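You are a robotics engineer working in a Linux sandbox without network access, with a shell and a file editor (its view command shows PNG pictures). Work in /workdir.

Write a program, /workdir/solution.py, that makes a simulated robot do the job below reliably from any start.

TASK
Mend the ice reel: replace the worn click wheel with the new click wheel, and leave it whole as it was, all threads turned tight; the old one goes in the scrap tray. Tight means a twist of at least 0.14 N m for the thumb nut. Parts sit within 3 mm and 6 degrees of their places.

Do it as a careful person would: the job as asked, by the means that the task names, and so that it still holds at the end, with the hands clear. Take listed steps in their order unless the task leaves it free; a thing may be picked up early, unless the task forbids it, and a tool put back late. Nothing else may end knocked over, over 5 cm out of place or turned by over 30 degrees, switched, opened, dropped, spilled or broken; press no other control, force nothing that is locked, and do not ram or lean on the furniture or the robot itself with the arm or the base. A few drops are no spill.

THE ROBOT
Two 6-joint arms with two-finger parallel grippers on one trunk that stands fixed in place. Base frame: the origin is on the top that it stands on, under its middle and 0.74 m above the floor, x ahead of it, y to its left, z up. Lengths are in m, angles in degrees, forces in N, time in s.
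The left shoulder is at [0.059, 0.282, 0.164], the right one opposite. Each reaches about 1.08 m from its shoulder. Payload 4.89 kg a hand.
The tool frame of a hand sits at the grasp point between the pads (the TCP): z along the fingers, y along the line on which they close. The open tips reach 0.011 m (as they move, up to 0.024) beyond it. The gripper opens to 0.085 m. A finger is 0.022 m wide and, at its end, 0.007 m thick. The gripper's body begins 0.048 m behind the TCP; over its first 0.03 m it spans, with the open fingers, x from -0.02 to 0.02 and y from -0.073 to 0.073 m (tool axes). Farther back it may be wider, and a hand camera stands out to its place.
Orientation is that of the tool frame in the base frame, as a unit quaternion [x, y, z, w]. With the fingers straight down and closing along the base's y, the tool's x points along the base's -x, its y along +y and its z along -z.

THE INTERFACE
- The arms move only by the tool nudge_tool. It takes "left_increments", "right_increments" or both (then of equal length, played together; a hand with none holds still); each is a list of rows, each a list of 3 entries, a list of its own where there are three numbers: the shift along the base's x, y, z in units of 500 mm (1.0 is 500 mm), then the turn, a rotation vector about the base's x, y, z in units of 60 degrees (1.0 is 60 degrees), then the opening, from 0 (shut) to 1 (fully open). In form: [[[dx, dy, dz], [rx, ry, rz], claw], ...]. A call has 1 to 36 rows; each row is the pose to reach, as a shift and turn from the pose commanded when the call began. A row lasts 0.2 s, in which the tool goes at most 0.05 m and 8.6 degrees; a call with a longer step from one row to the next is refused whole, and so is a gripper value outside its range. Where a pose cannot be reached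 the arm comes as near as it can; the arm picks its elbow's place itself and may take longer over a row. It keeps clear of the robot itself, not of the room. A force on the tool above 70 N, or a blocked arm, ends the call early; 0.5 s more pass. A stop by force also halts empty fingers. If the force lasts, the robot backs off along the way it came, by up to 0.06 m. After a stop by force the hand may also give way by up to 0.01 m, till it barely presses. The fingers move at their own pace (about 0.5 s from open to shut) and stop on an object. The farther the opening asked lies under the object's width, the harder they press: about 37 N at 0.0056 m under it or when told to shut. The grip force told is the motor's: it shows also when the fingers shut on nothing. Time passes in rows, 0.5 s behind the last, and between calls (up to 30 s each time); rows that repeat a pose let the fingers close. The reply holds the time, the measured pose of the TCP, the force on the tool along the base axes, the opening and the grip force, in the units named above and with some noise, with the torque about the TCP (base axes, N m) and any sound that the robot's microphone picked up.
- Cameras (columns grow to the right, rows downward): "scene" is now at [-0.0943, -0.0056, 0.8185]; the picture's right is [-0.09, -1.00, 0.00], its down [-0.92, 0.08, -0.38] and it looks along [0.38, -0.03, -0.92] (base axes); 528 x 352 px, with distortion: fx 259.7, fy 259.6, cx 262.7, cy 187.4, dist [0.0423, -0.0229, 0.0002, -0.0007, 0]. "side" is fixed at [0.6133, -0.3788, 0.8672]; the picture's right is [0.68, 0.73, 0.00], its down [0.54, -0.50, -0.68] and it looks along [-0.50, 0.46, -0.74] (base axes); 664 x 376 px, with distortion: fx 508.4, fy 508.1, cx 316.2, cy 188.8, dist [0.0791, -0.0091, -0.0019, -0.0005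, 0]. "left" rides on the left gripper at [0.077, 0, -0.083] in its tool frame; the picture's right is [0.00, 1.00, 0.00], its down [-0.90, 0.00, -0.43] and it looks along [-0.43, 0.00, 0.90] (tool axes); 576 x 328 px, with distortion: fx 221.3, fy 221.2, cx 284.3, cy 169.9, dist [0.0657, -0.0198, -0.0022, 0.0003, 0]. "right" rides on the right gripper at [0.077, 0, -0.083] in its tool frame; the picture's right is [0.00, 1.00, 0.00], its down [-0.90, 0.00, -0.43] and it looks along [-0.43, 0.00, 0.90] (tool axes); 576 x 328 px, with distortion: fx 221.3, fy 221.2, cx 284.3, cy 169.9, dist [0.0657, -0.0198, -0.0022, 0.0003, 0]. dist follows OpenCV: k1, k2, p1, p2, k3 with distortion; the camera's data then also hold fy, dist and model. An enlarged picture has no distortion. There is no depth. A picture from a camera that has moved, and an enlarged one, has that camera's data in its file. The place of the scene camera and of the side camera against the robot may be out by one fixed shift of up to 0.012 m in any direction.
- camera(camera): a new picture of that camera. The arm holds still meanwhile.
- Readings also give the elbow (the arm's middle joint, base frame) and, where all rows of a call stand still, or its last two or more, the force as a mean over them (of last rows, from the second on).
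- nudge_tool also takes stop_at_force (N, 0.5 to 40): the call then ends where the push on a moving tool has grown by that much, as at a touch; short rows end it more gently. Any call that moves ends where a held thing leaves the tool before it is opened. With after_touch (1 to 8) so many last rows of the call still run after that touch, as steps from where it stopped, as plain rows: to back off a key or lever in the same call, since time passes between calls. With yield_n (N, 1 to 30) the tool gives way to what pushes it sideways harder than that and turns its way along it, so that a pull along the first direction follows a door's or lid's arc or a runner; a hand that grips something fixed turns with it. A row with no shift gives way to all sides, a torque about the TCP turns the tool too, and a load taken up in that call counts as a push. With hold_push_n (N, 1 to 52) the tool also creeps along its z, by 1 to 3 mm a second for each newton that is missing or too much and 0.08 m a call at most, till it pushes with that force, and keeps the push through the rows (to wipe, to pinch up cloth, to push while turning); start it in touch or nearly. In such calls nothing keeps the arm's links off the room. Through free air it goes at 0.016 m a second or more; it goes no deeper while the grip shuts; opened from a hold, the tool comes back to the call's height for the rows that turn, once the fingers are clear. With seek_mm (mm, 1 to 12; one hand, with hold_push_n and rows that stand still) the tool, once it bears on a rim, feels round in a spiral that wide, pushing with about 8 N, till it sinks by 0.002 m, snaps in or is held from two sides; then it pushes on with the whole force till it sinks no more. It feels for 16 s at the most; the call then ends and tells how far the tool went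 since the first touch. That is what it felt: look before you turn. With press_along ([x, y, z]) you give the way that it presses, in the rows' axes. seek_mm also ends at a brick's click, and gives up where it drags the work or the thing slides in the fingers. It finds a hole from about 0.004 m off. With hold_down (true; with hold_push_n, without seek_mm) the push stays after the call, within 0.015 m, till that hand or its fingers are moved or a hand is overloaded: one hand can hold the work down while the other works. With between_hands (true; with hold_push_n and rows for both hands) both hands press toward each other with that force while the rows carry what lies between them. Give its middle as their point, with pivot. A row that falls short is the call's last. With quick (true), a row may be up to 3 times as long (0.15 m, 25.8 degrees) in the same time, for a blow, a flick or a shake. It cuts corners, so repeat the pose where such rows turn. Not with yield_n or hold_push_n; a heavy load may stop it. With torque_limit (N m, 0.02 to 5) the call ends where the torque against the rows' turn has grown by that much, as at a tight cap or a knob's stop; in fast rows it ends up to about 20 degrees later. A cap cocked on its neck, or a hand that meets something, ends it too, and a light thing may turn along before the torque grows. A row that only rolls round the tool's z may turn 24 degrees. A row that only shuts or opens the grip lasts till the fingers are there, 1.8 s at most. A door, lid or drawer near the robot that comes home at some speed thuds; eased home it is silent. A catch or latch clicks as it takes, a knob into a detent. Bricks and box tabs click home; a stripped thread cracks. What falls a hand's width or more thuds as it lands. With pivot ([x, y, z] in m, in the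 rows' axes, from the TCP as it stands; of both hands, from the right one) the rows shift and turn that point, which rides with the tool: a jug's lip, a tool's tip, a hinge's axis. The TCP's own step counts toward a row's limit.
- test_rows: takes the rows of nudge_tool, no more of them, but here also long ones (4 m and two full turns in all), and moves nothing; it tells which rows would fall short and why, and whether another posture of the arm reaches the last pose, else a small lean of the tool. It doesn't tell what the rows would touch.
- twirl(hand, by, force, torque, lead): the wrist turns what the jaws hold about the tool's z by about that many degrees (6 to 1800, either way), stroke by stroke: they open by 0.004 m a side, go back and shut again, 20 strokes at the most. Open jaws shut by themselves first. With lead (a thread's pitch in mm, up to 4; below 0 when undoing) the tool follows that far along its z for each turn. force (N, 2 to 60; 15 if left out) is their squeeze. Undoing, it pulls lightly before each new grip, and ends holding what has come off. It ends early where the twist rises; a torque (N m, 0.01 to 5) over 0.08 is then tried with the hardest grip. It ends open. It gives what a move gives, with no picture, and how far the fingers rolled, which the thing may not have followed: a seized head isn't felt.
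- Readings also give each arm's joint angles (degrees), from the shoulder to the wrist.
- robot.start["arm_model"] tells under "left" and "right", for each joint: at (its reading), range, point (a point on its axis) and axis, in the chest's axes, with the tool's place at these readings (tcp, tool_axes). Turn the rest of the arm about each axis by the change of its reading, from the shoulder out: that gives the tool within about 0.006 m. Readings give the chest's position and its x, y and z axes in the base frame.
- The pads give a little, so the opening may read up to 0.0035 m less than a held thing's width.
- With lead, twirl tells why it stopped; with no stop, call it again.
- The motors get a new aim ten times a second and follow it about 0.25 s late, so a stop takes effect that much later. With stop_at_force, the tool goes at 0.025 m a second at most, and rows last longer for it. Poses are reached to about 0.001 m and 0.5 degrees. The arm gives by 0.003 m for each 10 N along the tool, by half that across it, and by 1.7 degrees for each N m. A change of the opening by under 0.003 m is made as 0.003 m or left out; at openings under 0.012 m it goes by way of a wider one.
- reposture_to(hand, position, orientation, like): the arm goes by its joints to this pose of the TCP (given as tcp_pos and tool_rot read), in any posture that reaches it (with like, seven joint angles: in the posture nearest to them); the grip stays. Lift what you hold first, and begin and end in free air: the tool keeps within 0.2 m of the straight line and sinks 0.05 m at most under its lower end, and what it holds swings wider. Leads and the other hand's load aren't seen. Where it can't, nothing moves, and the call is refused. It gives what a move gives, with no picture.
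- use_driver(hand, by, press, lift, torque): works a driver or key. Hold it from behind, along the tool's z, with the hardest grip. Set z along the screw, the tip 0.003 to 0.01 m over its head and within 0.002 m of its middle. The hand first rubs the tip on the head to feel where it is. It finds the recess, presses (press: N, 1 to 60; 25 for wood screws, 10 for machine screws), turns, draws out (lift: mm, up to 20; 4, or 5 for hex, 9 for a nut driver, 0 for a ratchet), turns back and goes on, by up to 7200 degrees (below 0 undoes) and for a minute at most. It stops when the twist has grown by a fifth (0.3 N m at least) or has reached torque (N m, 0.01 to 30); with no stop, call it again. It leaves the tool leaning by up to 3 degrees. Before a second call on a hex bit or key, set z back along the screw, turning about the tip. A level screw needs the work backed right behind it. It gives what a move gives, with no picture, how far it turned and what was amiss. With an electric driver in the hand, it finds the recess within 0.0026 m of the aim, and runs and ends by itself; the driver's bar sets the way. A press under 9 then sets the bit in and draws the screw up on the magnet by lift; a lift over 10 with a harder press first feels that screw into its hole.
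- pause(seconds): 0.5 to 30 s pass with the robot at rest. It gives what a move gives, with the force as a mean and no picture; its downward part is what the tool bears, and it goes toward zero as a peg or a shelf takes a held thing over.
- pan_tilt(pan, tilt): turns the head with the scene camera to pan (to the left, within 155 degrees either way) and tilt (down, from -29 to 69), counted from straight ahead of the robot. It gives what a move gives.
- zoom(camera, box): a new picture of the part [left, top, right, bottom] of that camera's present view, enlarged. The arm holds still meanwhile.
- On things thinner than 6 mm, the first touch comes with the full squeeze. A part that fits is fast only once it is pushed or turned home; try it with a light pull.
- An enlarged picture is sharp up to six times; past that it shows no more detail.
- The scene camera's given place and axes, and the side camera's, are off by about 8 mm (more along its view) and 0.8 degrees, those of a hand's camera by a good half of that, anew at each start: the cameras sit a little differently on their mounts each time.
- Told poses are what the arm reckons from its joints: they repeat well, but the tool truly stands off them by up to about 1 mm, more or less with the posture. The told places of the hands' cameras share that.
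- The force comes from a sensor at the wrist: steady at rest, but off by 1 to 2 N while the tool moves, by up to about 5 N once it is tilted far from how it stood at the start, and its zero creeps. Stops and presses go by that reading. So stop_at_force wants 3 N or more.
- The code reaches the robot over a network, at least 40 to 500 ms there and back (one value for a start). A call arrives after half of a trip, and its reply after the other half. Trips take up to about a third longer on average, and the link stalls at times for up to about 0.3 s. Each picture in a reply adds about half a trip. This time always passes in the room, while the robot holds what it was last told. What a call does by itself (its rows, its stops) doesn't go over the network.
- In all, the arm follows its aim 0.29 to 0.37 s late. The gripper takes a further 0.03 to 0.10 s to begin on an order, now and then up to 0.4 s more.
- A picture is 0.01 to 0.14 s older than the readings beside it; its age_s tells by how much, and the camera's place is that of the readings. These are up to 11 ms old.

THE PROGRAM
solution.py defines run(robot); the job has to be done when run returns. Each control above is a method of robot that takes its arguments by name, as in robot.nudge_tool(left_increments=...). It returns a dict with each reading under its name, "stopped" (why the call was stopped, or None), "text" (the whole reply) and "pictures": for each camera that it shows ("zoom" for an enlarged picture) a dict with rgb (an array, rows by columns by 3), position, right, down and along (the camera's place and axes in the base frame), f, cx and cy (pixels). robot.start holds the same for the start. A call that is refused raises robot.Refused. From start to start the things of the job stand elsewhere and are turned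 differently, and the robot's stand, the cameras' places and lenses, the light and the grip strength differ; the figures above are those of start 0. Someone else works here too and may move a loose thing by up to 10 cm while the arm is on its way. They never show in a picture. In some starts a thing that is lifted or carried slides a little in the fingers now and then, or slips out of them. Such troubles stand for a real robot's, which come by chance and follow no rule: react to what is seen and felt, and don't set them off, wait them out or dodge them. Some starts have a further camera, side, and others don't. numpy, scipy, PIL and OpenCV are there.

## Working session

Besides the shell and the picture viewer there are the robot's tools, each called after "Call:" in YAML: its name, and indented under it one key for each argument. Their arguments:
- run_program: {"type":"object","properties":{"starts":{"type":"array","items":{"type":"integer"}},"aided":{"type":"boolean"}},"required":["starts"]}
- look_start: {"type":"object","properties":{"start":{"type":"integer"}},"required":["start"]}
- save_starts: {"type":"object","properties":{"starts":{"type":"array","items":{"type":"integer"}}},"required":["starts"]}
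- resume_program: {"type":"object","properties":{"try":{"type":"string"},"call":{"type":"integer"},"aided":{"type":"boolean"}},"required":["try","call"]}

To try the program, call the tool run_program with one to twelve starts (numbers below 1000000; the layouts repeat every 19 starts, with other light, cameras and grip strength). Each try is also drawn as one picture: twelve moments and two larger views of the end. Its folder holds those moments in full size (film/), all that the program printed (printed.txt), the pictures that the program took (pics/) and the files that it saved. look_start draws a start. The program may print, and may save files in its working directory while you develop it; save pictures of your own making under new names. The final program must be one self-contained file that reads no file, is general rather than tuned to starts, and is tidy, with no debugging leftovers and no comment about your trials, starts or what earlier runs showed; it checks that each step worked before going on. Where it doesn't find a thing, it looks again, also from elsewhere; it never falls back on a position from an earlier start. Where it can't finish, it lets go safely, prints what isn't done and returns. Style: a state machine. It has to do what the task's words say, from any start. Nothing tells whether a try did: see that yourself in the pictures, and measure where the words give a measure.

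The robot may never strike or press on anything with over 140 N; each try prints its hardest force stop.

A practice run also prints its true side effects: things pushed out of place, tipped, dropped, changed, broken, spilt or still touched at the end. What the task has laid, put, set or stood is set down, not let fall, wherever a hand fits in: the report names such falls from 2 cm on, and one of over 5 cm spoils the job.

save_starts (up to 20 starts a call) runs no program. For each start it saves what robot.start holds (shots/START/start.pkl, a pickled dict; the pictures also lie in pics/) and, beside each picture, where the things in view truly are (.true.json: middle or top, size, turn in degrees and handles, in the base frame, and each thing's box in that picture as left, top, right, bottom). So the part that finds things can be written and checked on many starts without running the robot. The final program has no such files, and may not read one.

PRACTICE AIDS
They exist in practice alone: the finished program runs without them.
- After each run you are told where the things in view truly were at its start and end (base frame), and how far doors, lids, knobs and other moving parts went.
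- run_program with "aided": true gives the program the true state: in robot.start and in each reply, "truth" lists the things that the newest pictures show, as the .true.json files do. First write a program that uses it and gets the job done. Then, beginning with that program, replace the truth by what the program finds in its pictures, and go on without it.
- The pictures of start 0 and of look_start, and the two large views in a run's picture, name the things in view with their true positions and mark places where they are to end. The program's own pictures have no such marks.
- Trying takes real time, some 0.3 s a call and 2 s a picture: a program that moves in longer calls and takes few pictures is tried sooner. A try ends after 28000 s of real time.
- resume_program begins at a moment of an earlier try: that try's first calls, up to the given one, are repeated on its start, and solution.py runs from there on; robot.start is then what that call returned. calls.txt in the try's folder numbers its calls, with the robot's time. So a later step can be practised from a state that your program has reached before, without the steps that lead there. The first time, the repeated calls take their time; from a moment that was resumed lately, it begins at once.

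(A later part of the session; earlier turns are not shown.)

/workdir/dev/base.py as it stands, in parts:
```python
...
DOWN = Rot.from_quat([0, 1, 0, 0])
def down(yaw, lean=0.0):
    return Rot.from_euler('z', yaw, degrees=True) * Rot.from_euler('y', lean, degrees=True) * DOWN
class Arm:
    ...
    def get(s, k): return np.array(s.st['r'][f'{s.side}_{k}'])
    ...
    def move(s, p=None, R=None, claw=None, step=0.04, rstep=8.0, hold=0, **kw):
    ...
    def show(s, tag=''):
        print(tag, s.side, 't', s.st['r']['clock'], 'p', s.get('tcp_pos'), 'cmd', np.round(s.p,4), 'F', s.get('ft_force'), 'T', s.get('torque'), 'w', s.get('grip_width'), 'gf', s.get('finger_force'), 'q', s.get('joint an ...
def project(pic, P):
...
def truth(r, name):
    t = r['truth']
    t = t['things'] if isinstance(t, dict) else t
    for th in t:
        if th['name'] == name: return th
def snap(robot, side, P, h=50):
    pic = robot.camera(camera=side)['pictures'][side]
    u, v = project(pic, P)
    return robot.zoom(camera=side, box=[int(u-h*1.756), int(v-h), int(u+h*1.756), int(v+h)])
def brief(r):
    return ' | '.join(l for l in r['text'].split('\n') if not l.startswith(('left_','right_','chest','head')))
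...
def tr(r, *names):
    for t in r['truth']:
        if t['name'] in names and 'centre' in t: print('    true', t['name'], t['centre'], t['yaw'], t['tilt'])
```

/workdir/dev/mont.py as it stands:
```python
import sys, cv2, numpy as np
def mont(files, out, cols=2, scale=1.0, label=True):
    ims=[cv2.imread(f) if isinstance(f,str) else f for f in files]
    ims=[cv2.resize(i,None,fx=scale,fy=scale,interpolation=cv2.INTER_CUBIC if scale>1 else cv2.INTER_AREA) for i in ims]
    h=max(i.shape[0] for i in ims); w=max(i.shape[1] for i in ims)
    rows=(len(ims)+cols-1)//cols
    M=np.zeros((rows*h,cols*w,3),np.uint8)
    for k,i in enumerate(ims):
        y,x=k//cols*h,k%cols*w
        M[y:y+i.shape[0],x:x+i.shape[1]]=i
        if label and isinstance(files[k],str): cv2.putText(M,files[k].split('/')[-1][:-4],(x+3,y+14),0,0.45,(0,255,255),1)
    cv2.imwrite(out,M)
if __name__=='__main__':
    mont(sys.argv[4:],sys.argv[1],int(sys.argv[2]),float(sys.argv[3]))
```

Call:
resume_program:
  try: "runs/005_start0"
  call: 134
  aided: true

```text
start 0: the program ran to its end; ended at 653 s after 150 calls; force stops 0; side effects: reel nut is still touched; picture: runs/006_start0/film.png
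truly, at the start (base frame, m): new click wheel middle [0.239, 0.038, 0.005], turned -116.0 degrees; reel spool middle [0.18, 0.07, 0.069], turned -90.0 degrees; drag collar middle [0.18, 0.07, 0.079], turned -90.0 degrees; thumb nut middle [0.18, 0.07, 0.093], turned -90.0 degrees; scrap tray top [0.25, -0.154, 0.004], turned -38.0 degrees; reel leaflet middle [0.504, -0.002, 0.133], turned -91.0 degrees
truly, at the end (base frame, m): new click wheel middle [0.18, 0.07, 0.047], turned -26.0 degrees; reel spool middle [0.18, 0.07, 0.069], turned -90.0 degrees; drag collar middle [0.18, 0.07, 0.079], turned -90.0 degrees; thumb nut middle [0.18, 0.072, 0.105], turned -90.0 degrees; worn click wheel middle [0.249, -0.154, 0.009], turned -128.0 degrees; scrap tray top [0.25, -0.154, 0.004], turned -38.0 degrees; scrap tray middle [0.25, -0.154, 0.012], turned -38.0 degrees; reel leaflet middle [0.504, -0.002, 0.133], turned -91.0 degrees
   0.0251] F [ 0.5 -1.4  0.7] T [ 0.21  0.11 -0.02] w 0.0262 gf 36.7 q [ 48.1  22.1   0.  115.7 137.8  89.9 -42. ]
    true drag collar [0.18, 0.07, 0.12] -90.0 0
STOP stopped in row 6 (right hand): the force on the tool changed
collar (0, 4) foot 0.095 xy [-0.6  4.1] F [ 0.2 -0.8  0.2]
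STOP stopped in row 6 (right hand): the force on the tool changed
collar (0, 2) foot 0.094 xy [0.3 0.9] F [ 0.9 -1.  -0.3]
STOP stopped in row 5 (right hand): the force on the tool changed
collar (0, 1.5) foot 0.095 xy [0.3 2.2] F [-0.4 -1.4  0. ]
STOP stopped in row 6 (right hand): the force on the tool changed
collar (0, 1) foot 0.0944 xy [-0.5  1.2] F [ 1.3 -1.2  0.1]
collar (0, -1) foot 0.086 xy [ 0.  -1.2] F [ 0.3 -1.5  0.2]
STOP stopped in row 10 (right hand): the force on the tool change
collar (0, -1.5) foot 0.0907 xy [ 0.2 -1.2] F [ 1.2 -0.3 -0.1]
STOP stopped in row 7 (right hand): the force on the tool changed
collar (0, -2) foot 0.0936 xy [ 0.2 -1.7] F [ 0.8 -0.2  0.8]
STOP stopped in row 14 (right hand): the force on the tool change
fit drag collar right t 600.2 p [0.1797 0.0695 0.0995] cmd [0.1797 0.0695 0.0995] F [ 0.8 -1.   0.4] T [ 0.19  0.12 -0.01] w 0.0262 gf 36.5 q [ 60.8  10.3   0.  117.6 127.9  89.9 -29.3]
    true drag collar [0.18, 0.07, 0.079] -90.0 0
grip thumb nut right t 611.3 p [0.3105 0.1395 0.0252] cmd [0.31   0.14   0.0251] F [ 0.3 -1.1  0.6] T [ 0.12  0.06 -0.01] w 0.0262 gf 36.9 q [ 53.2  29.6   0.  103.1 132.8  89.9 -36.7]
    true thumb nut [0.18, 0.07, 0.123] -90.0 0
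STOP stopped in row 6 (right hand): the force on the tool changed
nut (0, 4) foot 0.0947 xy [-0.4  3.6] F [ 0.5 -0.8  0.6]
STOP stopped in row 6 (right hand): the force on the tool changed
nut (0, 2) foot 0.0947 xy [0.4 2.7] F [ 0.8 -0.9 -0.3]
STOP stopped in row 7 (right hand): the force on the tool changed
nut (0, 1.5) foot 0.0921 xy [ 0.2 -0.5] F [ 0.5 -5.   0.9]
STOP stopped in row 7 (right hand): the force on the tool changed
nut (0, 1) foot 0.0947 xy [-0.5  2.6] F [ 0.  -1.  -0.5]
STOP stopped in row 7 (right hand): the force on the tool changed
nut (0, -1) foot 0.0924 xy [ 0.2 -0.5] F [ 0.1 -0.9  0.5]
STOP stopped in row 7 (right hand): the force on the tool changed
nut (0, -1.5) foot 0.0928 xy [ 0.3 -1.6] F [ 0.8 -0.9  0. ]
STOP stopped in row 5 (right hand): the force on the tool changed
nut (0, -2) foot 0.0941 xy [ 0.1 -2.2] F [ 0.5 -0.6 -0.4]
STOP stopped in row 6 (right hand): the force on the tool changed
nut (0, 0) foot 0.0941 xy [ 0.1 -1.3] F [ 2.8 -4.7 -1. ]
```

```bash
cd /workdir; grep -v STOP runs/006_start0/printed.txt | cut -c1-150 | head -27; tail -12 runs/006_start0/calls.txt;  P=runs/006_start0/pics;  python3 dev/mont.py /tmp/a.png 3 0.8 $(ls $P/*_zoom.png | tail -7)
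```

```text
grip new click wheel right t 415.8 p [0.2394 0.0379 0.0243] cmd [0.239  0.038  0.0243] F [ 0.5 -0.8  0.3] T [ 0.13  0.07 -0.01] w 0.0381 gf 36.0 q [ 5
    true new click wheel [0.18, 0.069, 0.12] -26.0 0
wheel (0, 4) foot 0.0943 xy [0.1 4.3] F [ 0.9 -1.   0. ]
wheel (0, 2) foot 0.0929 xy [-0.2  1.2] F [ 0.9 -1.2 -0.8]
wheel (0, 1.5) foot 0.0929 xy [0.  1.3] F [ 1.1 -1.7 -0.7]
wheel (0, 1) foot 0.093 xy [0.1 1.2] F [ 1.4 -1.3 -0.7]
wheel (0, -1) foot 0.0862 xy [-0.3 -0.2] F [ 0.6 -0.6 -0.1]
wheel (0, -1.5) foot 0.093 xy [ 0.3 -0.7] F [ 1.  -0.3  0.3]
wheel (0, -2) foot 0.0941 xy [-0.2 -2.7] F [ 0.9 -0.5 -0.6]
wheel (1, 0) foot 0.0927 xy [0.9 0.3] F [ 0.  -1.3 -0.8]
wheel (1.5, 0) foot 0.0933 xy [ 1.6 -0.1] F [ 0.  -0.6 -0.3]
wheel (-1, 0) foot 0.0864 xy [-0.4  0.2] F [ 1.1 -1.6 -0.2]
wheel (-1.5, 0) foot 0.0932 xy [-1.1  0. ] F [ 0.9 -1.1 -0.1]
fit new click wheel right t 486.8 p [0.1801 0.0703 0.0662] cmd [0.1801 0.0703 0.0662] F [ 1.4 -0.1  0.2] T [ 0.04  0.22 -0.03] w 0.0381 gf 36.0 q [ 60
    true new click wheel [0.18, 0.07, 0.047] -26.0 0
grip reel spool right t 498.5 p [ 0.3103 -0.0305  0.0213] cmd [ 0.31   -0.0305  0.021 ] F [ 1.  -1.7  1.9] T [ 0.25  0.19 -0.02] w 0.0563 gf 36.2 q [ 
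    true reel spool [0.179, 0.069, 0.135] -90.0 0
spool (0, 4) foot 0.0949 xy [-0.8  4.3] F [ 1.  -1.1 -0.1]
spool (0, 2) foot 0.0931 xy [0.6 0.9] F [ 0.3 -1.4 -1.2]
spool (0, 1.5) foot 0.0943 xy [-0.4  1.5] F [ 0.4 -1.2 -0.4]
spool (0, 1) foot 0.0938 xy [0.4 1.3] F [ 0.3 -1.2 -0.4]
spool (0, -1) foot 0.0864 xy [ 0.2 -0.4] F [ 0.4 -0.9 -0.4]
spool (0, -1.5) foot 0.0904 xy [ 0.1 -0.7] F [ 1.   0.2 -1.6]
spool (0, -2) foot 0.095 xy [ 0.2 -2.4] F [ 0.2 -1.1 -0.7]
fit reel spool right t 544.8 p [0.1799 0.0701 0.0734] cmd [0.1799 0.0701 0.0734] F [ 0.6 -0.7  0.4] T [ 0.16  0.09 -0.03] w 0.0563 gf 36.7 q [ 60.8  1
    true reel spool [0.18, 0.07, 0.069] -90.0 0
grip drag collar right t 556.1 p [0.3097 0.0596 0.0254] cmd [0.31   0.06   0.0251] F [ 0.5 -1.4  0.7] T [ 0.21  0.11 -0.02] w 0.0262 gf 36.7 q [ 48.1 
273 635.8 s nudge_tool
274 637.9 s nudge_tool
275 639.2 s nudge_tool
276 640.7 s nudge_tool
277 642.7 s nudge_tool
278 644.0 s nudge_tool
279 645.5 s nudge_tool
280 647.1 s nudge_tool
281 648.2 s nudge_tool
282 649.6 s nudge_tool
283 651.5 s nudge_tool
284 652.6 s nudge_tool
```

View /tmp/a.png

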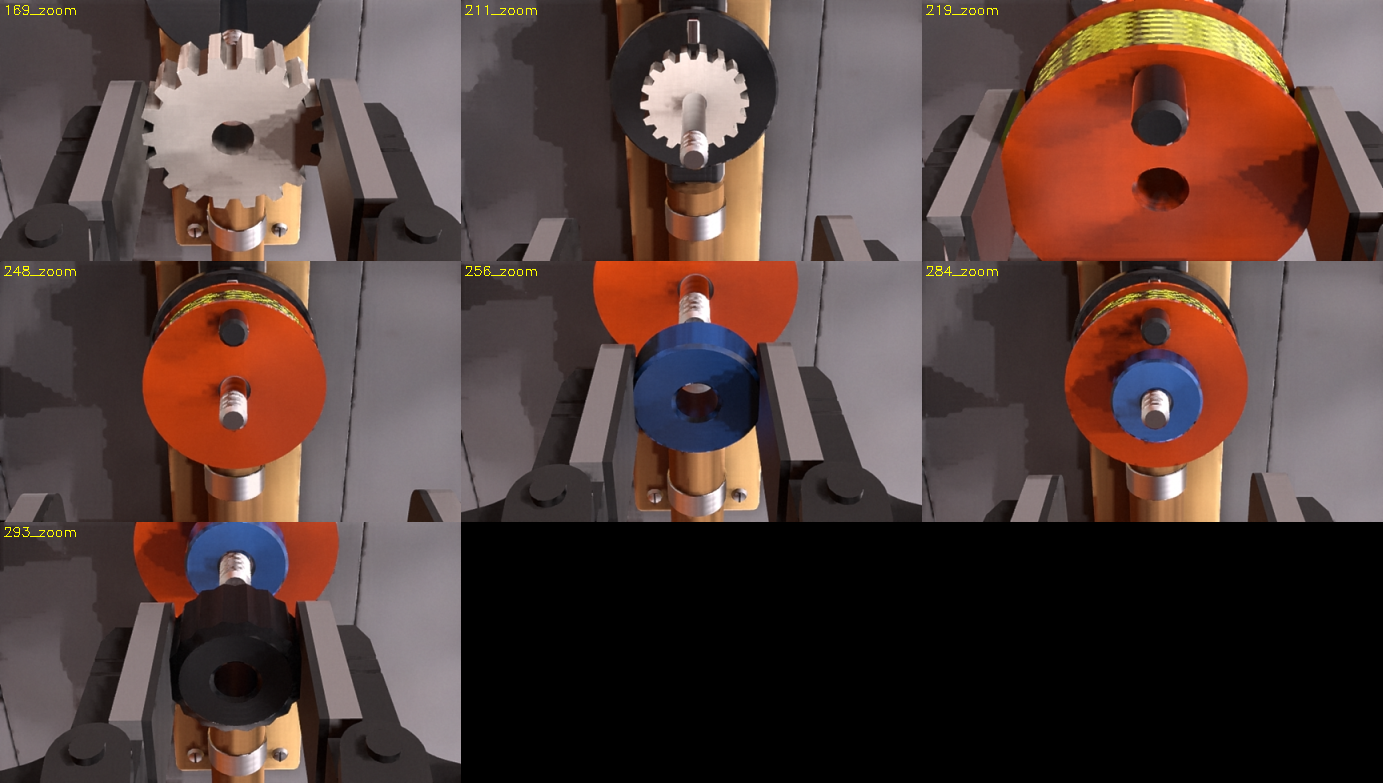

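```bash
cd /workdir; grep zoom runs/006_start0/calls.txt | tail -1; cat >> dev/base.py <<'EOF'
def settle(a, p, R, tol=0.0002, n=4):
    for k in range(n):
        e = np.array(p)-a.get('tcp_pos'); er = (R*Rot.from_quat(a.get('tool_rot')).inv()).as_rotvec(degrees=True)
        print('   settle', np.round(e*1000,2), np.round(er,2))
        if np.linalg.norm(e) < tol and np.linalg.norm(er)<0.2: break
        a.st['r'] = a.robot.nudge_tool(**{a.side+'_increments': [[list(e/0.5), list(er/60), a.claw]]*2})
    a.p, a.R = np.array(p,float), R
EOF
cat > dev/e6.py <<'EOF'
def run(robot):
    st = {'r': robot.start}
    st['r'] = robot.pause(seconds=0.5)
    L, R = Arm(robot, 'left', st), Arm(robot, 'right', st)
    R.claw=0
    A = np.array([0.18,0.07]); h=0.0251
    R.move([*A, 0.097+h], down(90), hold=1); settle(R, [*A, 0.097+h], down(90))
    r = R.move([*A, 0.086+h], step=0.001, stop_at_force=5); R.show('touch'); print(brief(r))
    r = R.move(hold=5, hold_push_n=5); R.show('push'); print(brief(r))
    tr(snap(robot, 'right', [*A,0.1]), 'thumb nut')
    for k in range(3):
        r = robot.twirl(hand='right', by=360 if k==0 else 1800, lead=1.0, torque=0.2); st['r']=r; print(brief(r)); R.show(); tr(snap(robot, 'right', [*A,0.1]), 'thumb nut')
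        if r['stopped']: break
EOF
cat dev/base.py dev/e6.py > solution.py
```

```text
260 615.9 s zoom
```

Call:
resume_program:
  try: "runs/006_start0"
  call: 260
  aided: true

```text
start 0: the program ran to its end; ended at 781 s after 19 calls; force stops 0; side effects: none; picture: runs/007_start0/film.png
truly, at the start (base frame, m): new click wheel middle [0.239, 0.038, 0.005], turned -116.0 degrees; reel spool middle [0.18, 0.07, 0.069], turned -90.0 degrees; drag collar middle [0.18, 0.07, 0.079], turned -90.0 degrees; thumb nut middle [0.18, 0.07, 0.093], turned -90.0 degrees; scrap tray top [0.25, -0.154, 0.004], turned -38.0 degrees; reel leaflet middle [0.504, -0.002, 0.133], turned -91.0 degrees
truly, at the end (base frame, m): new click wheel middle [0.18, 0.07, 0.047], turned -14.0 degrees; reel spool middle [0.18, 0.07, 0.069], turned -90.0 degrees; drag collar middle [0.18, 0.07, 0.079], turned -90.0 degrees; thumb nut middle [0.18, 0.07, 0.093], turned -86.0 degrees; worn click wheel middle [0.249, -0.154, 0.009], turned -128.0 degrees; scrap tray top [0.25, -0.154, 0.004], turned -38.0 degrees; scrap tray middle [0.25, -0.154, 0.012], turned -38.0 degrees; reel leaflet middle [0.504, -0.002, 0.133], turned -91.0 degrees
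   settle [ 0.3  0.3 -0.3] [-0.08 -0.24 -0.16]
   settle [ 0.  -0.7 -0.1] [ 0.    0.16 -0.16]
   settle [-0.1  0.3 -0.1] [-0.08  0.24 -0.16]
   settle [-0.2  0.2  0. ] [-0.08 -0.24  0.32]
STOP stopped in row 4 (right hand): the force on the tool changed
touch right t 625.5 p [0.1802 0.0697 0.1202] cmd [0.1802 0.0697 0.1202] F [ 0.3 -1.4  0.2] T [ 0.2   0.01 -0.04] w 0.0262 gf 37.3 q [ 60.8   8.7   0.  115.6 123.9  90.  -29.3]
clock: 625.5 | right joints allow a turn about the tool's z of: [200.0, -140.0] | stopped in row 4 (right hand): the force on the tool changed by as much as was asked; the commanded pose now lies on the row's line, as far along as the tool got
push right t 627.5 p [0.1802 0.0698 0.1202] cmd [0.1802 0.0697 0.1202] F [ 2.7 -2.7  5. ] T [ 0.13  0.   -0.03] w 0.0262 gf 37.4 q [ 60.9   8.7   0.  115.6 123.9  90.1 -29.2]
clock: 627.5 | right joints allow a turn about the tool's z of: [200.0, -140.0]
    true thumb nut [0.18, 0.07, 0.1] -90.0 0
clock: 648.3 | fingers rolled: 360.0 | strokes: 3
 right t 648.3 p [0.1801 0.0705 0.1199] cmd [0.1802 0.0697 0.1202] F [ 0.2 -0.6 -0.4] T [ 0.09  0.04 -0.02] w 0.0409 gf 0.1 q [ 60.9   8.7   0.  115.9 124.5  90.  150.6]
    true thumb nut [0.18, 0.07, 0.099] -90.0 0
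clock: 710.1 | fingers rolled: 900.0 | strokes: 6
 right t 710.1 p [0.1801 0.0701 0.1172] cmd [0.1802 0.0697 0.1202] F [ 0.7 -0.8 -0.5] T [ 0.15  0.12 -0.03] w 0.0409 gf 0.1 q [ 60.8   8.5   0.  116.8 126.2  89.9 150.1]
    true thumb nut [0.18, 0.07, 0.096] 91.0 0
clock: 780.2 | fingers rolled: 846.0 | strokes: 7 | stopped: the twist at the wrist rose to the torque asked for
 right t 780.2 p [0.1804 0.0694 0.1135] cmd [0.1802 0.0697 0.1202] F [ 0.8 -0.9 -0.3] T [ 0.14  0.13 -0.03] w 0.0409 gf 0.1 q [ 60.6   8.7   0.  117.2 126.8  89.7  87. ]
    true thumb nut [0.18, 0.07, 0.093] -86.0 0
```

```bash
cd /workdir; tail -1 runs/007_start0/calls.txt; cat > dev/e7.py <<'EOF'
def run(robot):
    st = {'r': robot.start}
    st['r'] = robot.pause(seconds=0.5)
    L, R = Arm(robot, 'left', st), Arm(robot, 'right', st)
    A = np.array([0.18,0.07]); h=0.0251
    yaw = (R.R*DOWN.inv()).as_euler('zyx', degrees=True)[0]; print(yaw)
    R.move(None, down(90), hold=1)
    R.move([*A, 0.1115], down(90), hold=2); R.show('free')
    R.move(claw=0, hold=5); R.show('grip')
    for k in range(1,13):
        R.move(None, down(90-2*k), hold=4)
        r = robot.camera(camera='right')
        y = (Rot.from_quat(R.get('tool_rot'))*DOWN.inv()).as_euler('zyx', degrees=True)[0]
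        print(-2*k, round(y-90,1), R.get('torque'), R.get('ft_force'), truth(r,'thumb nut')['yaw'], truth(r,'reel spool')['yaw'], brief(st['r'])[70:])
        if abs(R.get('torque')[2])>0.45: break
    R.move(claw=0.5, hold=4); R.show('open')
    tr(robot.camera(camera='right'), 'thumb nut', 'reel spool', 'new click wheel', 'drag collar')
EOF
cat dev/base.py dev/e7.py > solution.py
```

```text
279 780.8 s zoom
```

Call:
resume_program:
  try: "runs/007_start0"
  call: 279
  aided: true

```text
start 0: the program ran to its end; ended at 799 s after 12 calls; force stops 0; side effects: none; picture: runs/008_start0/film.png
truly, at the start (base frame, m): new click wheel middle [0.239, 0.038, 0.005], turned -116.0 degrees; reel spool middle [0.18, 0.07, 0.069], turned -90.0 degrees; drag collar middle [0.18, 0.07, 0.079], turned -90.0 degrees; thumb nut middle [0.18, 0.07, 0.093], turned -90.0 degrees; scrap tray top [0.25, -0.154, 0.004], turned -38.0 degrees; reel leaflet middle [0.504, -0.002, 0.133], turned -91.0 degrees
truly, at the end (base frame, m): reel spool middle [0.18, 0.07, 0.069], turned -90.0 degrees; drag collar middle [0.18, 0.07, 0.079], turned -90.0 degrees; thumb nut middle [0.18, 0.07, 0.093], turned -90.0 degrees; worn click wheel middle [0.249, -0.154, 0.009], turned -128.0 degrees; scrap tray top [0.25, -0.154, 0.004], turned -38.0 degrees; scrap tray middle [0.25, -0.154, 0.012], turned -38.0 degrees; reel leaflet middle [0.504, -0.002, 0.133], turned -91.0 degrees
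-26.236668522803456
free right t 787.6 p [0.18   0.07   0.1114] cmd [0.18   0.07   0.1115] F [ 0.9 -0.8  0.5] T [0.12 0.16 0.  ] w 0.0409 gf 0.0 q [ 60.8   9.2   0.  116.8 126.2  90.  -28.6]
grip right t 789.9 p [0.1802 0.07   0.1116] cmd [0.18   0.07   0.1115] F [ 1.7 -1.2  0.7] T [0.2  0.13 0.05] w 0.0273 gf 36.8 q [ 60.8   9.2   0.  116.7 126.2  90.  -28.8]
-2 -1.9 [0.15 0.11 0.23] [ 1.  -1.  -0.6] -88.0 -90.0 , -140.0]
-4 -3.7 [0.15 0.14 0.23] [ 1.1 -0.9  0.2] -90.0 -90.0 , -150.0]
-6 -5.2 [0.22 0.14 0.63] [ 1.2 -0.7  0.1] -91.0 -90.0 , -150.0]
open right t 798.6 p [0.1803 0.0702 0.1115] cmd [0.18   0.07   0.1115] F [ 0.7 -1.6 -0.5] T [ 0.25  0.12 -0.02] w 0.043 gf 0.1 q [ 60.9   9.3   0.  116.7 126.3  90.1 -22.9]
    true reel spool [0.18, 0.07, 0.069] -90.0 0
    true drag collar [0.18, 0.07, 0.079] -90.0 0
    true thumb nut [0.18, 0.07, 0.093] -90.0 0
```

```bash
cd /workdir; cat > dev/vt.py <<'EOF'
import json, cv2, numpy as np, glob
def load(path):
    path = path[:-4] if path.endswith('.png') else path
    p = json.load(open(path+'.json'))
    p['rgb'] = cv2.imread(path+'.png')[:, :, ::-1].copy()
    for k in ('position','right','down','along'): p[k]=np.array(p[k])
    return p
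def proj(pic, P):
    d = np.array(P,float) - pic['position']
    x, y, z = d@pic['right'], d@pic['down'], d@pic['along']
    x, y = x/z, y/z
    k = pic.get('dist')
    if k is not None:
        r2 = x*x+y*y; f = 1+k[0]*r2+k[1]*r2*r2+k[4]*r2**3
        x, y = x*f+2*k[2]*x*y+k[3]*(r2+2*x*x), y*f+k[2]*(r2+2*y*y)+2*k[3]*x*y
    return np.stack([pic['cx']+pic['f']*x, pic['cy']+pic.get('fy', pic['f'])*y],-1)
def ray(pic, uv):
    K=np.array([[pic['f'],0,pic['cx']],[0,pic.get('fy',pic['f']),pic['cy']],[0,0,1]])
    x,y=cv2.undistortPoints(np.array([[uv]],float),K,np.array(pic.get('dist',[0]*5),float))[0,0]
    d=pic['right']*x+pic['down']*y+pic['along']; return d/np.linalg.norm(d)
def hit(pic, uv, z):
    d=ray(pic,uv); return pic['position']+d*(z-pic['position'][2])/d[2]
def tri(obs):
    A=np.zeros((3,3)); b=np.zeros(3)
    for pic,uv in obs:
        d=ray(pic,uv); M=np.eye(3)-np.outer(d,d); A+=M; b+=M@pic['position']
    return np.linalg.solve(A,b)
EOF
cat > dev/e8.py <<'EOF'
def run(robot):
    st = {'r': robot.start}
    L, R = Arm(robot, 'left', st), Arm(robot, 'right', st)
    def t(side, a, pts):
        rows = [[list((np.array(p)-a.p)/0.5),[0,0,0],1] for p in pts]
        r = robot.test_rows(**{side+'_increments': rows}); print(side, pts[-1], r['text'], {k:v for k,v in r.items() if k!='text'})
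    R.move([0.5,-0.45,0.4]); L.move([0.5,0.1,0.4])
    t('right', R, [[0.35,-0.4,0.2],[0.171,-0.341,0.15],[0.171,-0.341,0.024]])
    t('right', R, [[0.35,-0.4,0.2],[0.27,-0.47,0.15],[0.27,-0.47,0.028]])
    t('right', R, [[0.35,-0.4,0.2],[0.22,-0.32,0.15],[0.22,-0.32,0.028]])
    t('left', L, [[0.3,-0.1,0.2],[0.171,-0.341,0.15],[0.171,-0.341,0.024]])
    t('left', L, [[0.3,-0.1,0.2],[0.22,-0.32,0.15],[0.22,-0.32,0.028]])
    R.move([0.3,-0.7,0.4], down(-60)); R.show()
    t('left', L, [[0.3,-0.1,0.2],[0.171,-0.341,0.15],[0.171,-0.341,0.024]])
    t('left', L, [[0.3,-0.1,0.2],[0.22,-0.32,0.15],[0.22,-0.32,0.028]])
    t('left', L, [[0.3,-0.1,0.2],[0.27,-0.45,0.12],[0.27,-0.45,0.028]])
    R.move([0.0,-0.75,0.4], down(-120)); R.show()
    t('left', L, [[0.3,-0.1,0.2],[0.171,-0.341,0.15],[0.171,-0.341,0.024]])
    t('left', L, [[0.3,-0.1,0.2],[0.22,-0.32,0.15],[0.22,-0.32,0.028]])
    t('left', L, [[0.3,-0.1,0.2],[0.27,-0.45,0.12],[0.27,-0.45,0.028]])
    L.move([0.28,-0.15,0.38]); robot.camera(camera='left'); robot.camera(camera='scene'); robot.camera(camera='side')
    L.move([0.28,-0.1,0.25], down(180-40)); robot.camera(camera='left')
    L.move([0.25,0.15,0.2], down(-120)); robot.camera(camera='left')
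    L.move([0.33,-0.2,0.1], down(0)); L.show()
    for cam in ('scene','side'):
        pic = robot.camera(camera=cam)['pictures'][cam]
        u,v = project(pic, [0.31,-0.2,0.2]); robot.zoom(camera=cam, box=[int(u-100),int(v-70),int(u+100),int(v+70)])
        u,v = project(pic, [0.0,0,0.1]); robot.zoom(camera=cam, box=[int(u-70),int(v-50),int(u+70),int(v+50)])
EOF
cat dev/base.py dev/e8.py > solution.py
```

```text
(no output)
```

Call:
run_program:
  starts: [9]
  aided: true

```text
start 9: the program crashed; ended at 26 s after 30 calls; force stops 0; side effects: none; picture: runs/009_start9/film.png
truly, at the start (base frame, m): new click wheel middle [0.171, -0.341, 0.005], turned 155.0 degrees; reel spool middle [0.23, -0.08, 0.069], turned -90.0 degrees; drag collar middle [0.23, -0.08, 0.079], turned -90.0 degrees; thumb nut middle [0.23, -0.08, 0.093], turned -90.0 degrees; scrap tray top [0.322, -0.327, 0.004], turned -74.0 degrees; reel leaflet middle [0.488, 0.025, 0.133], turned -103.0 degrees; scrap tray middle [0.322, -0.327, 0.012], turned -74.0 degrees
truly, at the end (base frame, m): new click wheel middle [0.171, -0.341, 0.005], turned 155.0 degrees; reel spool middle [0.23, -0.08, 0.069], turned -90.0 degrees; drag collar middle [0.23, -0.08, 0.079], turned -90.0 degrees; thumb nut middle [0.23, -0.08, 0.093], turned -90.0 degrees; scrap tray top [0.322, -0.327, 0.004], turned -74.0 degrees; reel leaflet middle [0.488, 0.025, 0.133], turned -103.0 degrees; scrap tray middle [0.322, -0.327, 0.012], turned -74.0 degrees
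truly, parts that move: lake window right casement turns from 0 (shut) to 60 (open) degrees: 0 at the start, 0 to 0 on the way, 0 at the end
es': {}}
left [0.27, -0.45, 0.028] left hand would fall short: row 2, 3 (row 2: the arm would meet the other arm; short by 0.162 m and 0.0 degrees; no clear posture reaches the last pose from here; it does with the tool turned by [-30.0, 0.0, 0.0] degrees about the base axes) {'stopped': None, 'left hand would fall short': 'row 2, 3 (row 2: the arm would meet the other arm; short by 0.162 m and 0.0 degrees; no clear posture reaches the last pose from here; it does with the tool turned by [-30.0, 0.0, 0.0] degrees about the base axes)', 'truth': [{'name': 'new click wheel', 'centre': [0.171, -0.341, 0.005], 'size': [0.038, 0.038, 0.01], 'yaw': 155.0, 'tilt': 0, 'foot_top_z': [0.0, 0.01]}, {'name': 'reel spool', 'centre': [0.23, -0.08, 0.069], 'size': [0.058, 0.057, 0.034], 'yaw': -90.0, 'tilt': 0, 'foot_top_z': [0.052, 0.086]}, {'name': 'drag collar', 'centre': [0.23, -0.08, 0.079], 'size': [0.028, 0.027, 0.01], 'yaw': -90.0, 'tilt': 0, 'foot_top_z': [0.074, 0.084]}, {'name': 'thumb nut', 'centre': [0.23, -0.08, 0.093], 'size': [0.028, 0.027, 0.016], 'yaw': -90.0, 'tilt': 0, 'foot_top_z': [0.085, 0.101]}, {'name': 'scrap tray', 'top': [0.322, -0.327, 0.004], 'size': [0.11, 0.084], 'yaw': -74.0}, {'name': 'reel leaflet', 'centre': [0.488, 0.025, 0.133], 'size': [0.42, 0.193, 0.265], 'yaw': -103.0, 'tilt': 0, 'foot_top_z': [0.0, 0.265]}, {'name': 'lake window right casement', 'centre': [0.82, 0.281, 0.648], 'handles': [[0.866, 0.111, 0.58]], 'moves': 'turns', 'axis': [0.0, 0.0, -1.0], 'pivot': [0.8, 0.467, 0.31], 'now': 0.0, 'shut_open': [0.0, 60.0]}], 'pictures': {}}
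 left t 23.3 p [ 0.283  -0.1043  0.266 ] cmd [ 0.33 -0.2   0.1 ] F [ 0.1 -0.2  0.2] T [ 0.03  0.02 -0.01] w 0.0853 gf 0.1 q [ 53.2   9.2   0.   92.  101.5  89.6 175.6]
Traceback (most recent call last):
  File "solution.py", line 89, in run
    u,v = project(pic, [0.0,0,0.1]); robot.zoom(camera=cam, box=[int(u-70),int(v-50),int(u+70),int(v+50)])
                                     ~~~~~~~~~~^^^^^^^^^^^^^^^^^^^^^^^^^^^^^^^^^^^^^^^^^^^^^^^^^^^^^^^^^^^
Refused: 398 is not a number from 0 to 376
```

```bash
cd /workdir; sed 's/{.stopped.*//' runs/009_start9/printed.txt | cut -c1-330 | head -14; P=runs/009_start9/pics; ls $P/*.png | xargs -n1 basename | tr '\n' ' '; python3 dev/mont.py /tmp/a.png 2 1.1 $(ls $P/*.png | tail -n +5 | head -8)
```

```text
right [0.171, -0.341, 0.024] right hand would fall short: row 2, 3 (row 2: the arm would meet the robot's body; short by 0.061 m and 0.0 degrees; no clear posture reaches the last pose from here) 
right [0.27, -0.47, 0.028] right hand would fall short: row 3 (row 3: the arm would meet the robot's body; short by 0.034 m and 0.0 degrees; no clear posture reaches the last pose from here; it does with the tool turned by [-15.0, 0.0, 0.0] degrees about the base axes) 
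right [0.22, -0.32, 0.028] right hand would fall short: row 3 (row 3: the arm would meet the robot's body; short by 0.122 m and 0.0 degrees; no clear posture reaches the last pose from here; it does with the tool turned by [-11.0, 11.0, 0.0] degrees about the base axes) 
left [0.171, -0.341, 0.024] left hand would fall short: row 2, 3 (row 2: the arm would meet the other arm; short by 0.14 m and 0.0 degrees; no clear posture reaches the last pose from here) 
left [0.22, -0.32, 0.028] left hand would fall short: row 2, 3 (row 2: the arm would meet the other arm; short by 0.093 m and 0.0 degrees; no clear posture reaches the last pose from here) 
 right t 7.6 p [ 0.2996 -0.7001  0.4004] cmd [ 0.3 -0.7  0.4] F [0.1 0.7 0.2] T [-0.06  0.    0.01] w 0.0853 gf 0.1 q [-70.7 -19.4   0.   98.   78.7  90.1 -10.6]
left [0.171, -0.341, 0.024] left hand would fall short: row 2, 3 (row 2: the arm would meet the other arm; short by 0.174 m and 0.0 degrees; no clear posture reaches the last pose from here) 
left [0.22, -0.32, 0.028] left hand would fall short: row 2, 3 (row 2: the arm would meet the other arm; short by 0.111 m and 0.0 degrees; no clear posture reaches the last pose from here) 
left [0.27, -0.45, 0.028] left hand would fall short: row 2, 3 (row 2: the arm would meet the other arm; short by 0.19 m and 0.0 degrees; no clear posture reaches the last pose from here) 
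 right t 11.1 p [-4.000e-04 -7.497e-01  3.997e-01] cmd [ 0.   -0.75  0.4 ] F [ 0.3 -0.2  0.1] T [0.05 0.07 0.01] w 0.0853 gf 0.0 q [-123.9  -24.2    0.   100.9   76.6   89.9   -3.8]
left [0.171, -0.341, 0.024] left hand would fall short: row 2, 3 (row 2: the arm would meet the other arm; short by 0.02 m and 0.0 degrees; no clear posture reaches the last pose from here; it does with the tool turned by [-15.0, 0.0, 0.0] degrees about the base axes) 
left [0.22, -0.32, 0.028] left hand would fall short: row 2 (row 2: the arm would meet the other arm; short by 0.009 m and 0.0 degrees; another posture of the arm reaches the last pose) 
left [0.27, -0.45, 0.028] left hand would fall short: row 2, 3 (row 2: the arm would meet the other arm; short by 0.162 m and 0.0 degrees; no clear posture reaches the last pose from here; it does with the tool turned by [-30.0, 0.0, 0.0] degrees about the base axes) 
 left t 23.3 p [ 0.283  -0.1043  0.266 ] cmd [ 0.33 -0.2   0.1 ] F [ 0.1 -0.2  0.2] T [ 0.03  0.02 -0.01] w 0.0853 gf 0.1 q [ 53.2   9.2   0.   92.  101.5  89.6 175.6]
000_left.png 000_right.png 000_scene.png 000_side.png 019_left.png 020_scene.png 021_side.png 023_left.png 026_left.png 028_scene.png 029_zoom.png 030_zoom.png 031_side.png 032_zoom.png 
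```

View /tmp/a.png

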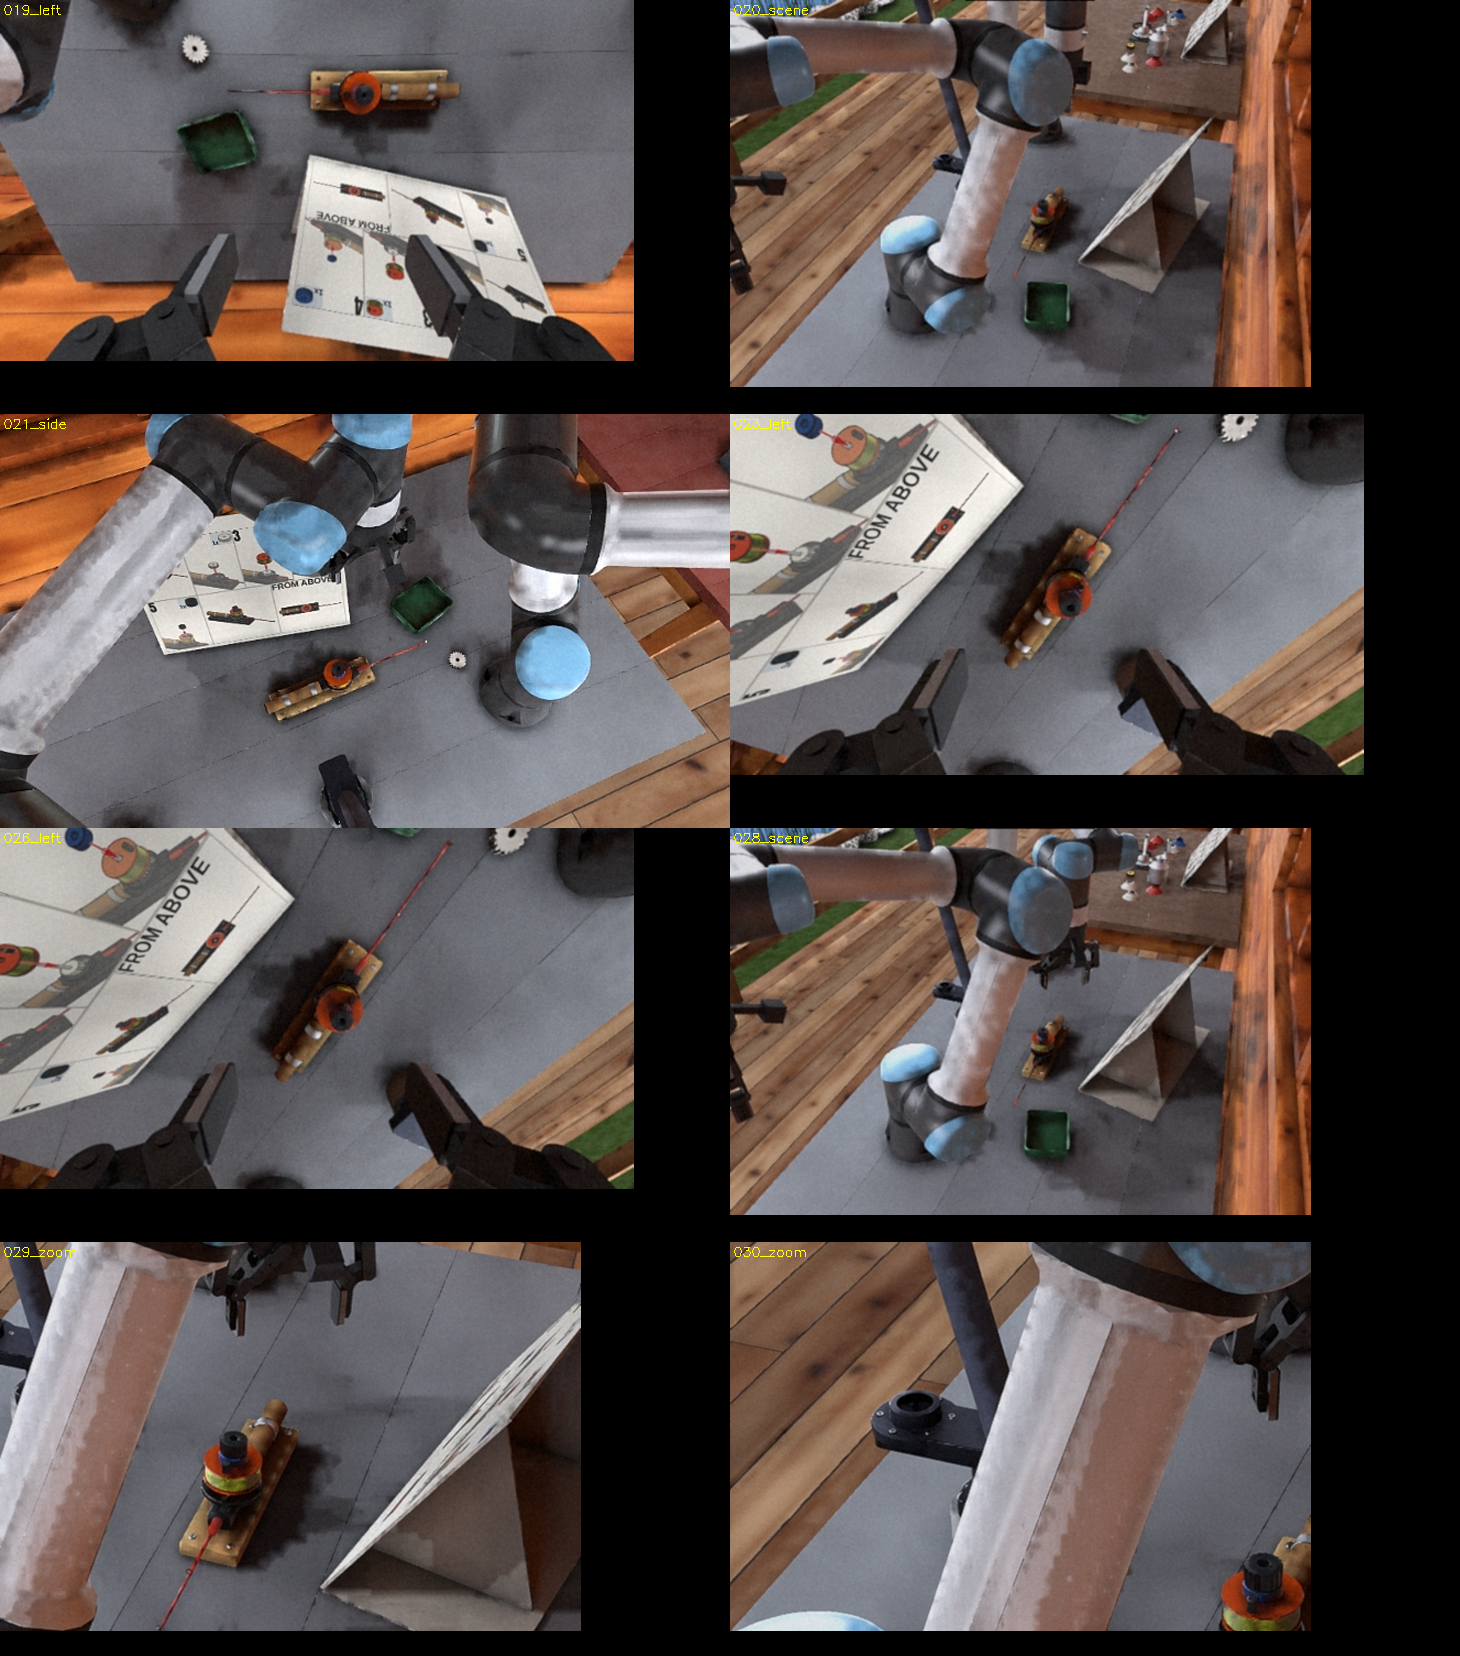

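```bash
cd /workdir; cat > dev/geo1.py <<'EOF'
import sys; sys.path.insert(0,'dev')
from vt import *
np.set_printoptions(precision=4, suppress=True)
P='runs/002_start0/pics/'
a,b,c,d=[load(P+n) for n in('012_right','017_right','022_right','025_right')]
def m(x,y,ox,oy,s=1.3): return ((x-ox)/s,(y-oy)/s)
print('tip',tri([(a,m(911,161,749,0)),(b,m(70,1048,0,852))]))
print('board tip-near',tri([(a,m(1047,127,749,0)),(b,m(268,997,0,852)),(c,m(1163,78,749,0)),(d,m(1220,993,749,852))]))
print('board tip-far',tri([(b,m(279,1074,0,852)),(c,m(1074,79,749,0)),(d,m(1169,933,749,852))]))
print('board butt-near',tri([(a,m(1263,124,749,0)),(b,m(576,993,0,852)),(c,m(1150,327,749,0))]))
print('butt',tri([(a,m(1283,155,749,0)),(b,m(608,1040,0,852)),(c,m(1120,355,749,0))]))
P='runs/009_start9/pics/'
e,f,g,h=[load(P+n) for n in('019_left','023_left','020_scene','021_side')]
s=1.1
print('leaf front corners', hit(e,(309/s,156/s),0), hit(e,(500/s,194/s),0), hit(f,((1024-730)/s,(486-414)/s),0))
print('leaf top', hit(e,(282/s,330/s),0.265), hit(g,((1213-730)/s,118/s),0.265))
print('base', hit(g,((1153-730)/s,293/s),0), hit(g,((1209-730)/s,205/s),0),hit(g,((1079-730)/s,262/s),0))
print('tip', tri([(e,(228/s,91/s)),(f,((1177-730)/s,(430-414)/s)),(h,(426/s,(642-414)/s))]))
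print('table far edge', hit(e,(78/s,281/s),0), hit(e,(590/s,282/s),0), 'back', hit(h,(706/s,(735-414)/s),0))
for th in np.radians([-103]):
    c0=np.array([0.488,0.025]); u=np.array([np.cos(th),np.sin(th)]); v=np.array([-np.sin(th),np.cos(th)])
    for p in (hit(e,(309/s,156/s),0), hit(e,(500/s,194/s),0),hit(e,(282/s,330/s),0.265),hit(g,((1153-730)/s,293/s),0)): print((p[:2]-c0)@u,(p[:2]-c0)@v)
s3=load('shots/3/pics/000_scene'); s4=load('shots/4/pics/000_scene'); s7=load('shots/7/pics/000_scene'); s0=load('shots/0/pics/000_scene'); s8=load('shots/8/pics/000_scene')
print('post front', tri([(s3,(90,150)),(s4,(660-528,567-352)),(s7,(845-528,885-704)),(s0,(255,233)),(h,(334/s,(758-414)/s))]))
print('post foot', tri([(s3,(55,205)),(s4,(620-528,605-352)),(s7,(873-528,918-704)),(s8,(1100-1056,903-704))]))
EOF
python3 dev/geo1.py
python3 - <<'EOF'
import sys; sys.path.insert(0,'/workdir/dev')
from vt import *; from mont import mont
import pickle
from scipy.spatial.transform import Rotation as Rot
ims=[]
def box(im,pic,c,R,lo,hi,k,col):
    C=np.array([[x,y,z] for x in(lo[0],hi[0]) for y in (lo[1],hi[1]) for z in (lo[2],hi[2])])
    uv=proj(pic,c+C@R.T)*k
    for i in range(8):
        for b in (1,2,4):
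            if not i&b: cv2.line(im,tuple(uv[i].astype(int)),tuple(uv[i|b].astype(int)),col,1)
for s,side in ((8,'right'),(1,'left'),(11,'left'),(18,'right')):
    d=pickle.load(open(f'/workdir/shots/{s}/start.pkl','rb')); pic=load(f'/workdir/shots/{s}/pics/000_scene')
    k=3; im=cv2.resize(pic['rgb'][:,:,::-1],None,fx=k,fy=k,interpolation=cv2.INTER_CUBIC); im=cv2.convertScaleAbs(im,alpha=1.6,beta=20)
    p=np.array(d[side+'_tcp_pos']); R=Rot.from_quat(d[side+'_tool_rot']).as_matrix()
    box(im,pic,p,R,(0.06,-0.022,-0.12),(0.105,0.022,-0.075),k,(0,255,0))
    box(im,pic,p,R,(-0.02,-0.073,-0.078),(0.02,0.073,-0.048),k,(0,255,255))
    box(im,pic,p,R,(-0.04,-0.04,-0.15),(0.04,0.04,-0.078),k,(255,0,255))
    u,v=(proj(pic,p+[-0.02,0,0.08])*k).astype(int)
    im=cv2.copyMakeBorder(im,300,300,300,300,0); ims.append(im[v+300-220:v+300+220,u+300-230:u+300+230])
mont(ims,'/tmp/a.png',4,0.85)
EOF
```

```text
tip [ 0.1798 -0.1456  0.0296]
board tip-near [ 0.1482 -0.009  -0.0008]
board tip-far [ 0.2104 -0.0071  0.0101]
board butt-near [0.146  0.2236 0.0073]
butt [0.1763 0.2438 0.0245]
leaf front corners [ 0.3565 -0.1583  0.    ] [0.4419 0.2378 0.    ] [ 0.3392 -0.1554  0.    ]
leaf top [ 0.4927 -0.1887  0.265 ] [0.5714 0.1707 0.265 ]
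base [ 0.5248 -0.2012  0.    ] [0.6155 0.1836 0.    ] [ 0.3413 -0.1604 -0.    ]
tip [ 0.2295 -0.2847  0.0374]
table far edge [ 0.6826 -0.7293  0.    ] [0.685  0.5268 0.    ] back [-0.1628 -0.716   0.    ]
0.20815090717764909 -0.08693975645673695
-0.19697858945569652 -0.0927975945030551
0.20712941315006908 0.052617004648285635
0.21210511983434188 0.08670810562918434
post front [ 0.0776 -0.0097  0.1108]
post foot [-0.0076 -0.0117  0.0183]
```

View /tmp/a.png

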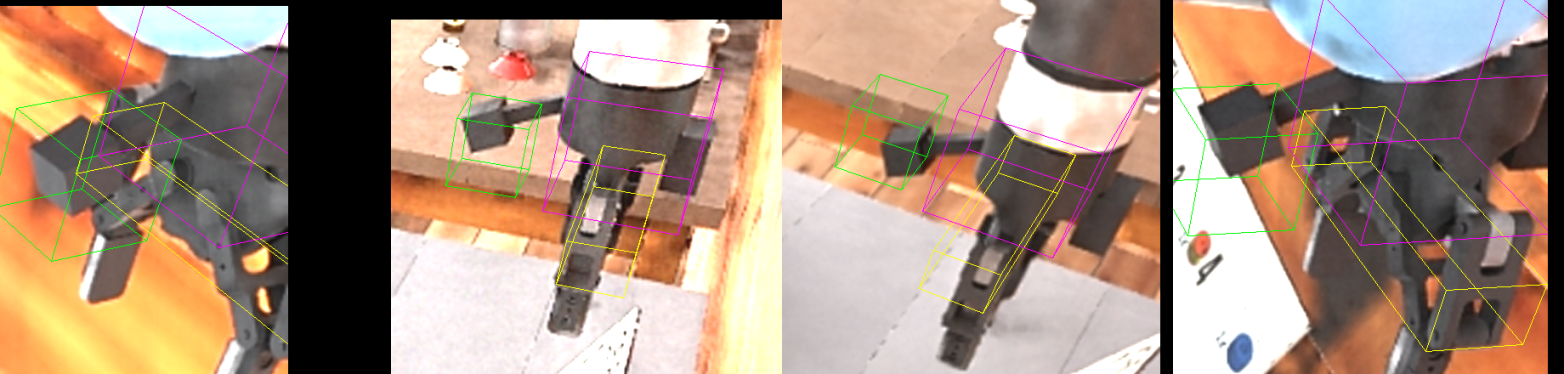

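```bash
cd /workdir; df -h . | tail -1; cat > dev/geo2.py <<'EOF'
import sys; sys.path.insert(0,'dev')
from vt import *; from mont import mont
def ortho(pic,c,z,half,n=440):
    g=np.linspace(-half,half,n); X,Y=np.meshgrid(c[0]+g,c[1]-g)
    uv=proj(pic,np.stack([X,Y,np.full_like(X,z)],-1)).astype(np.float32)
    return cv2.remap(pic['rgb'][:,:,::-1],uv[...,0],uv[...,1],cv2.INTER_CUBIC)
def show(path,c,z,half,gain=1.0):
    im=ortho(load(path),c,z,half); im=(255*np.clip(im/255*gain,0,1)**0.7).astype(np.uint8); n=len(im); s=(n-1)/2/half
    for k in np.arange(-30,31):
        x=int(round((n-1)/2+k*0.001*s))
        L=10 if k%5==0 else 4
        cv2.line(im,(x,n//2-L),(x,n//2),(0,255,0),1); cv2.line(im,(n//2-L,x),(n//2,x),(0,255,0),1)
    return im
P='runs/005_start0/pics/'
ims=[show('runs/002_start0/pics/019_zoom',(0.18,0.07),0.101,0.018,1.8),show(P+'086_zoom',(0.31,0.14),0.016,0.018,1.5),show(P+'105_zoom',(0.3097,0.06),0.010,0.018),
 show(P+'110_zoom',(0.18,0.07),0.074,0.032),show(P+'129_zoom',(0.18,0.07),0.052,0.032),show('runs/002_start0/pics/015_zoom',(0.239,0.038),0.01,0.022)]
mont(ims,'/tmp/a.png',3,1.0)
EOF
python3 dev/geo2.py
```

```text
/dev/vda        252G  1.5G   80G   2% /
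```

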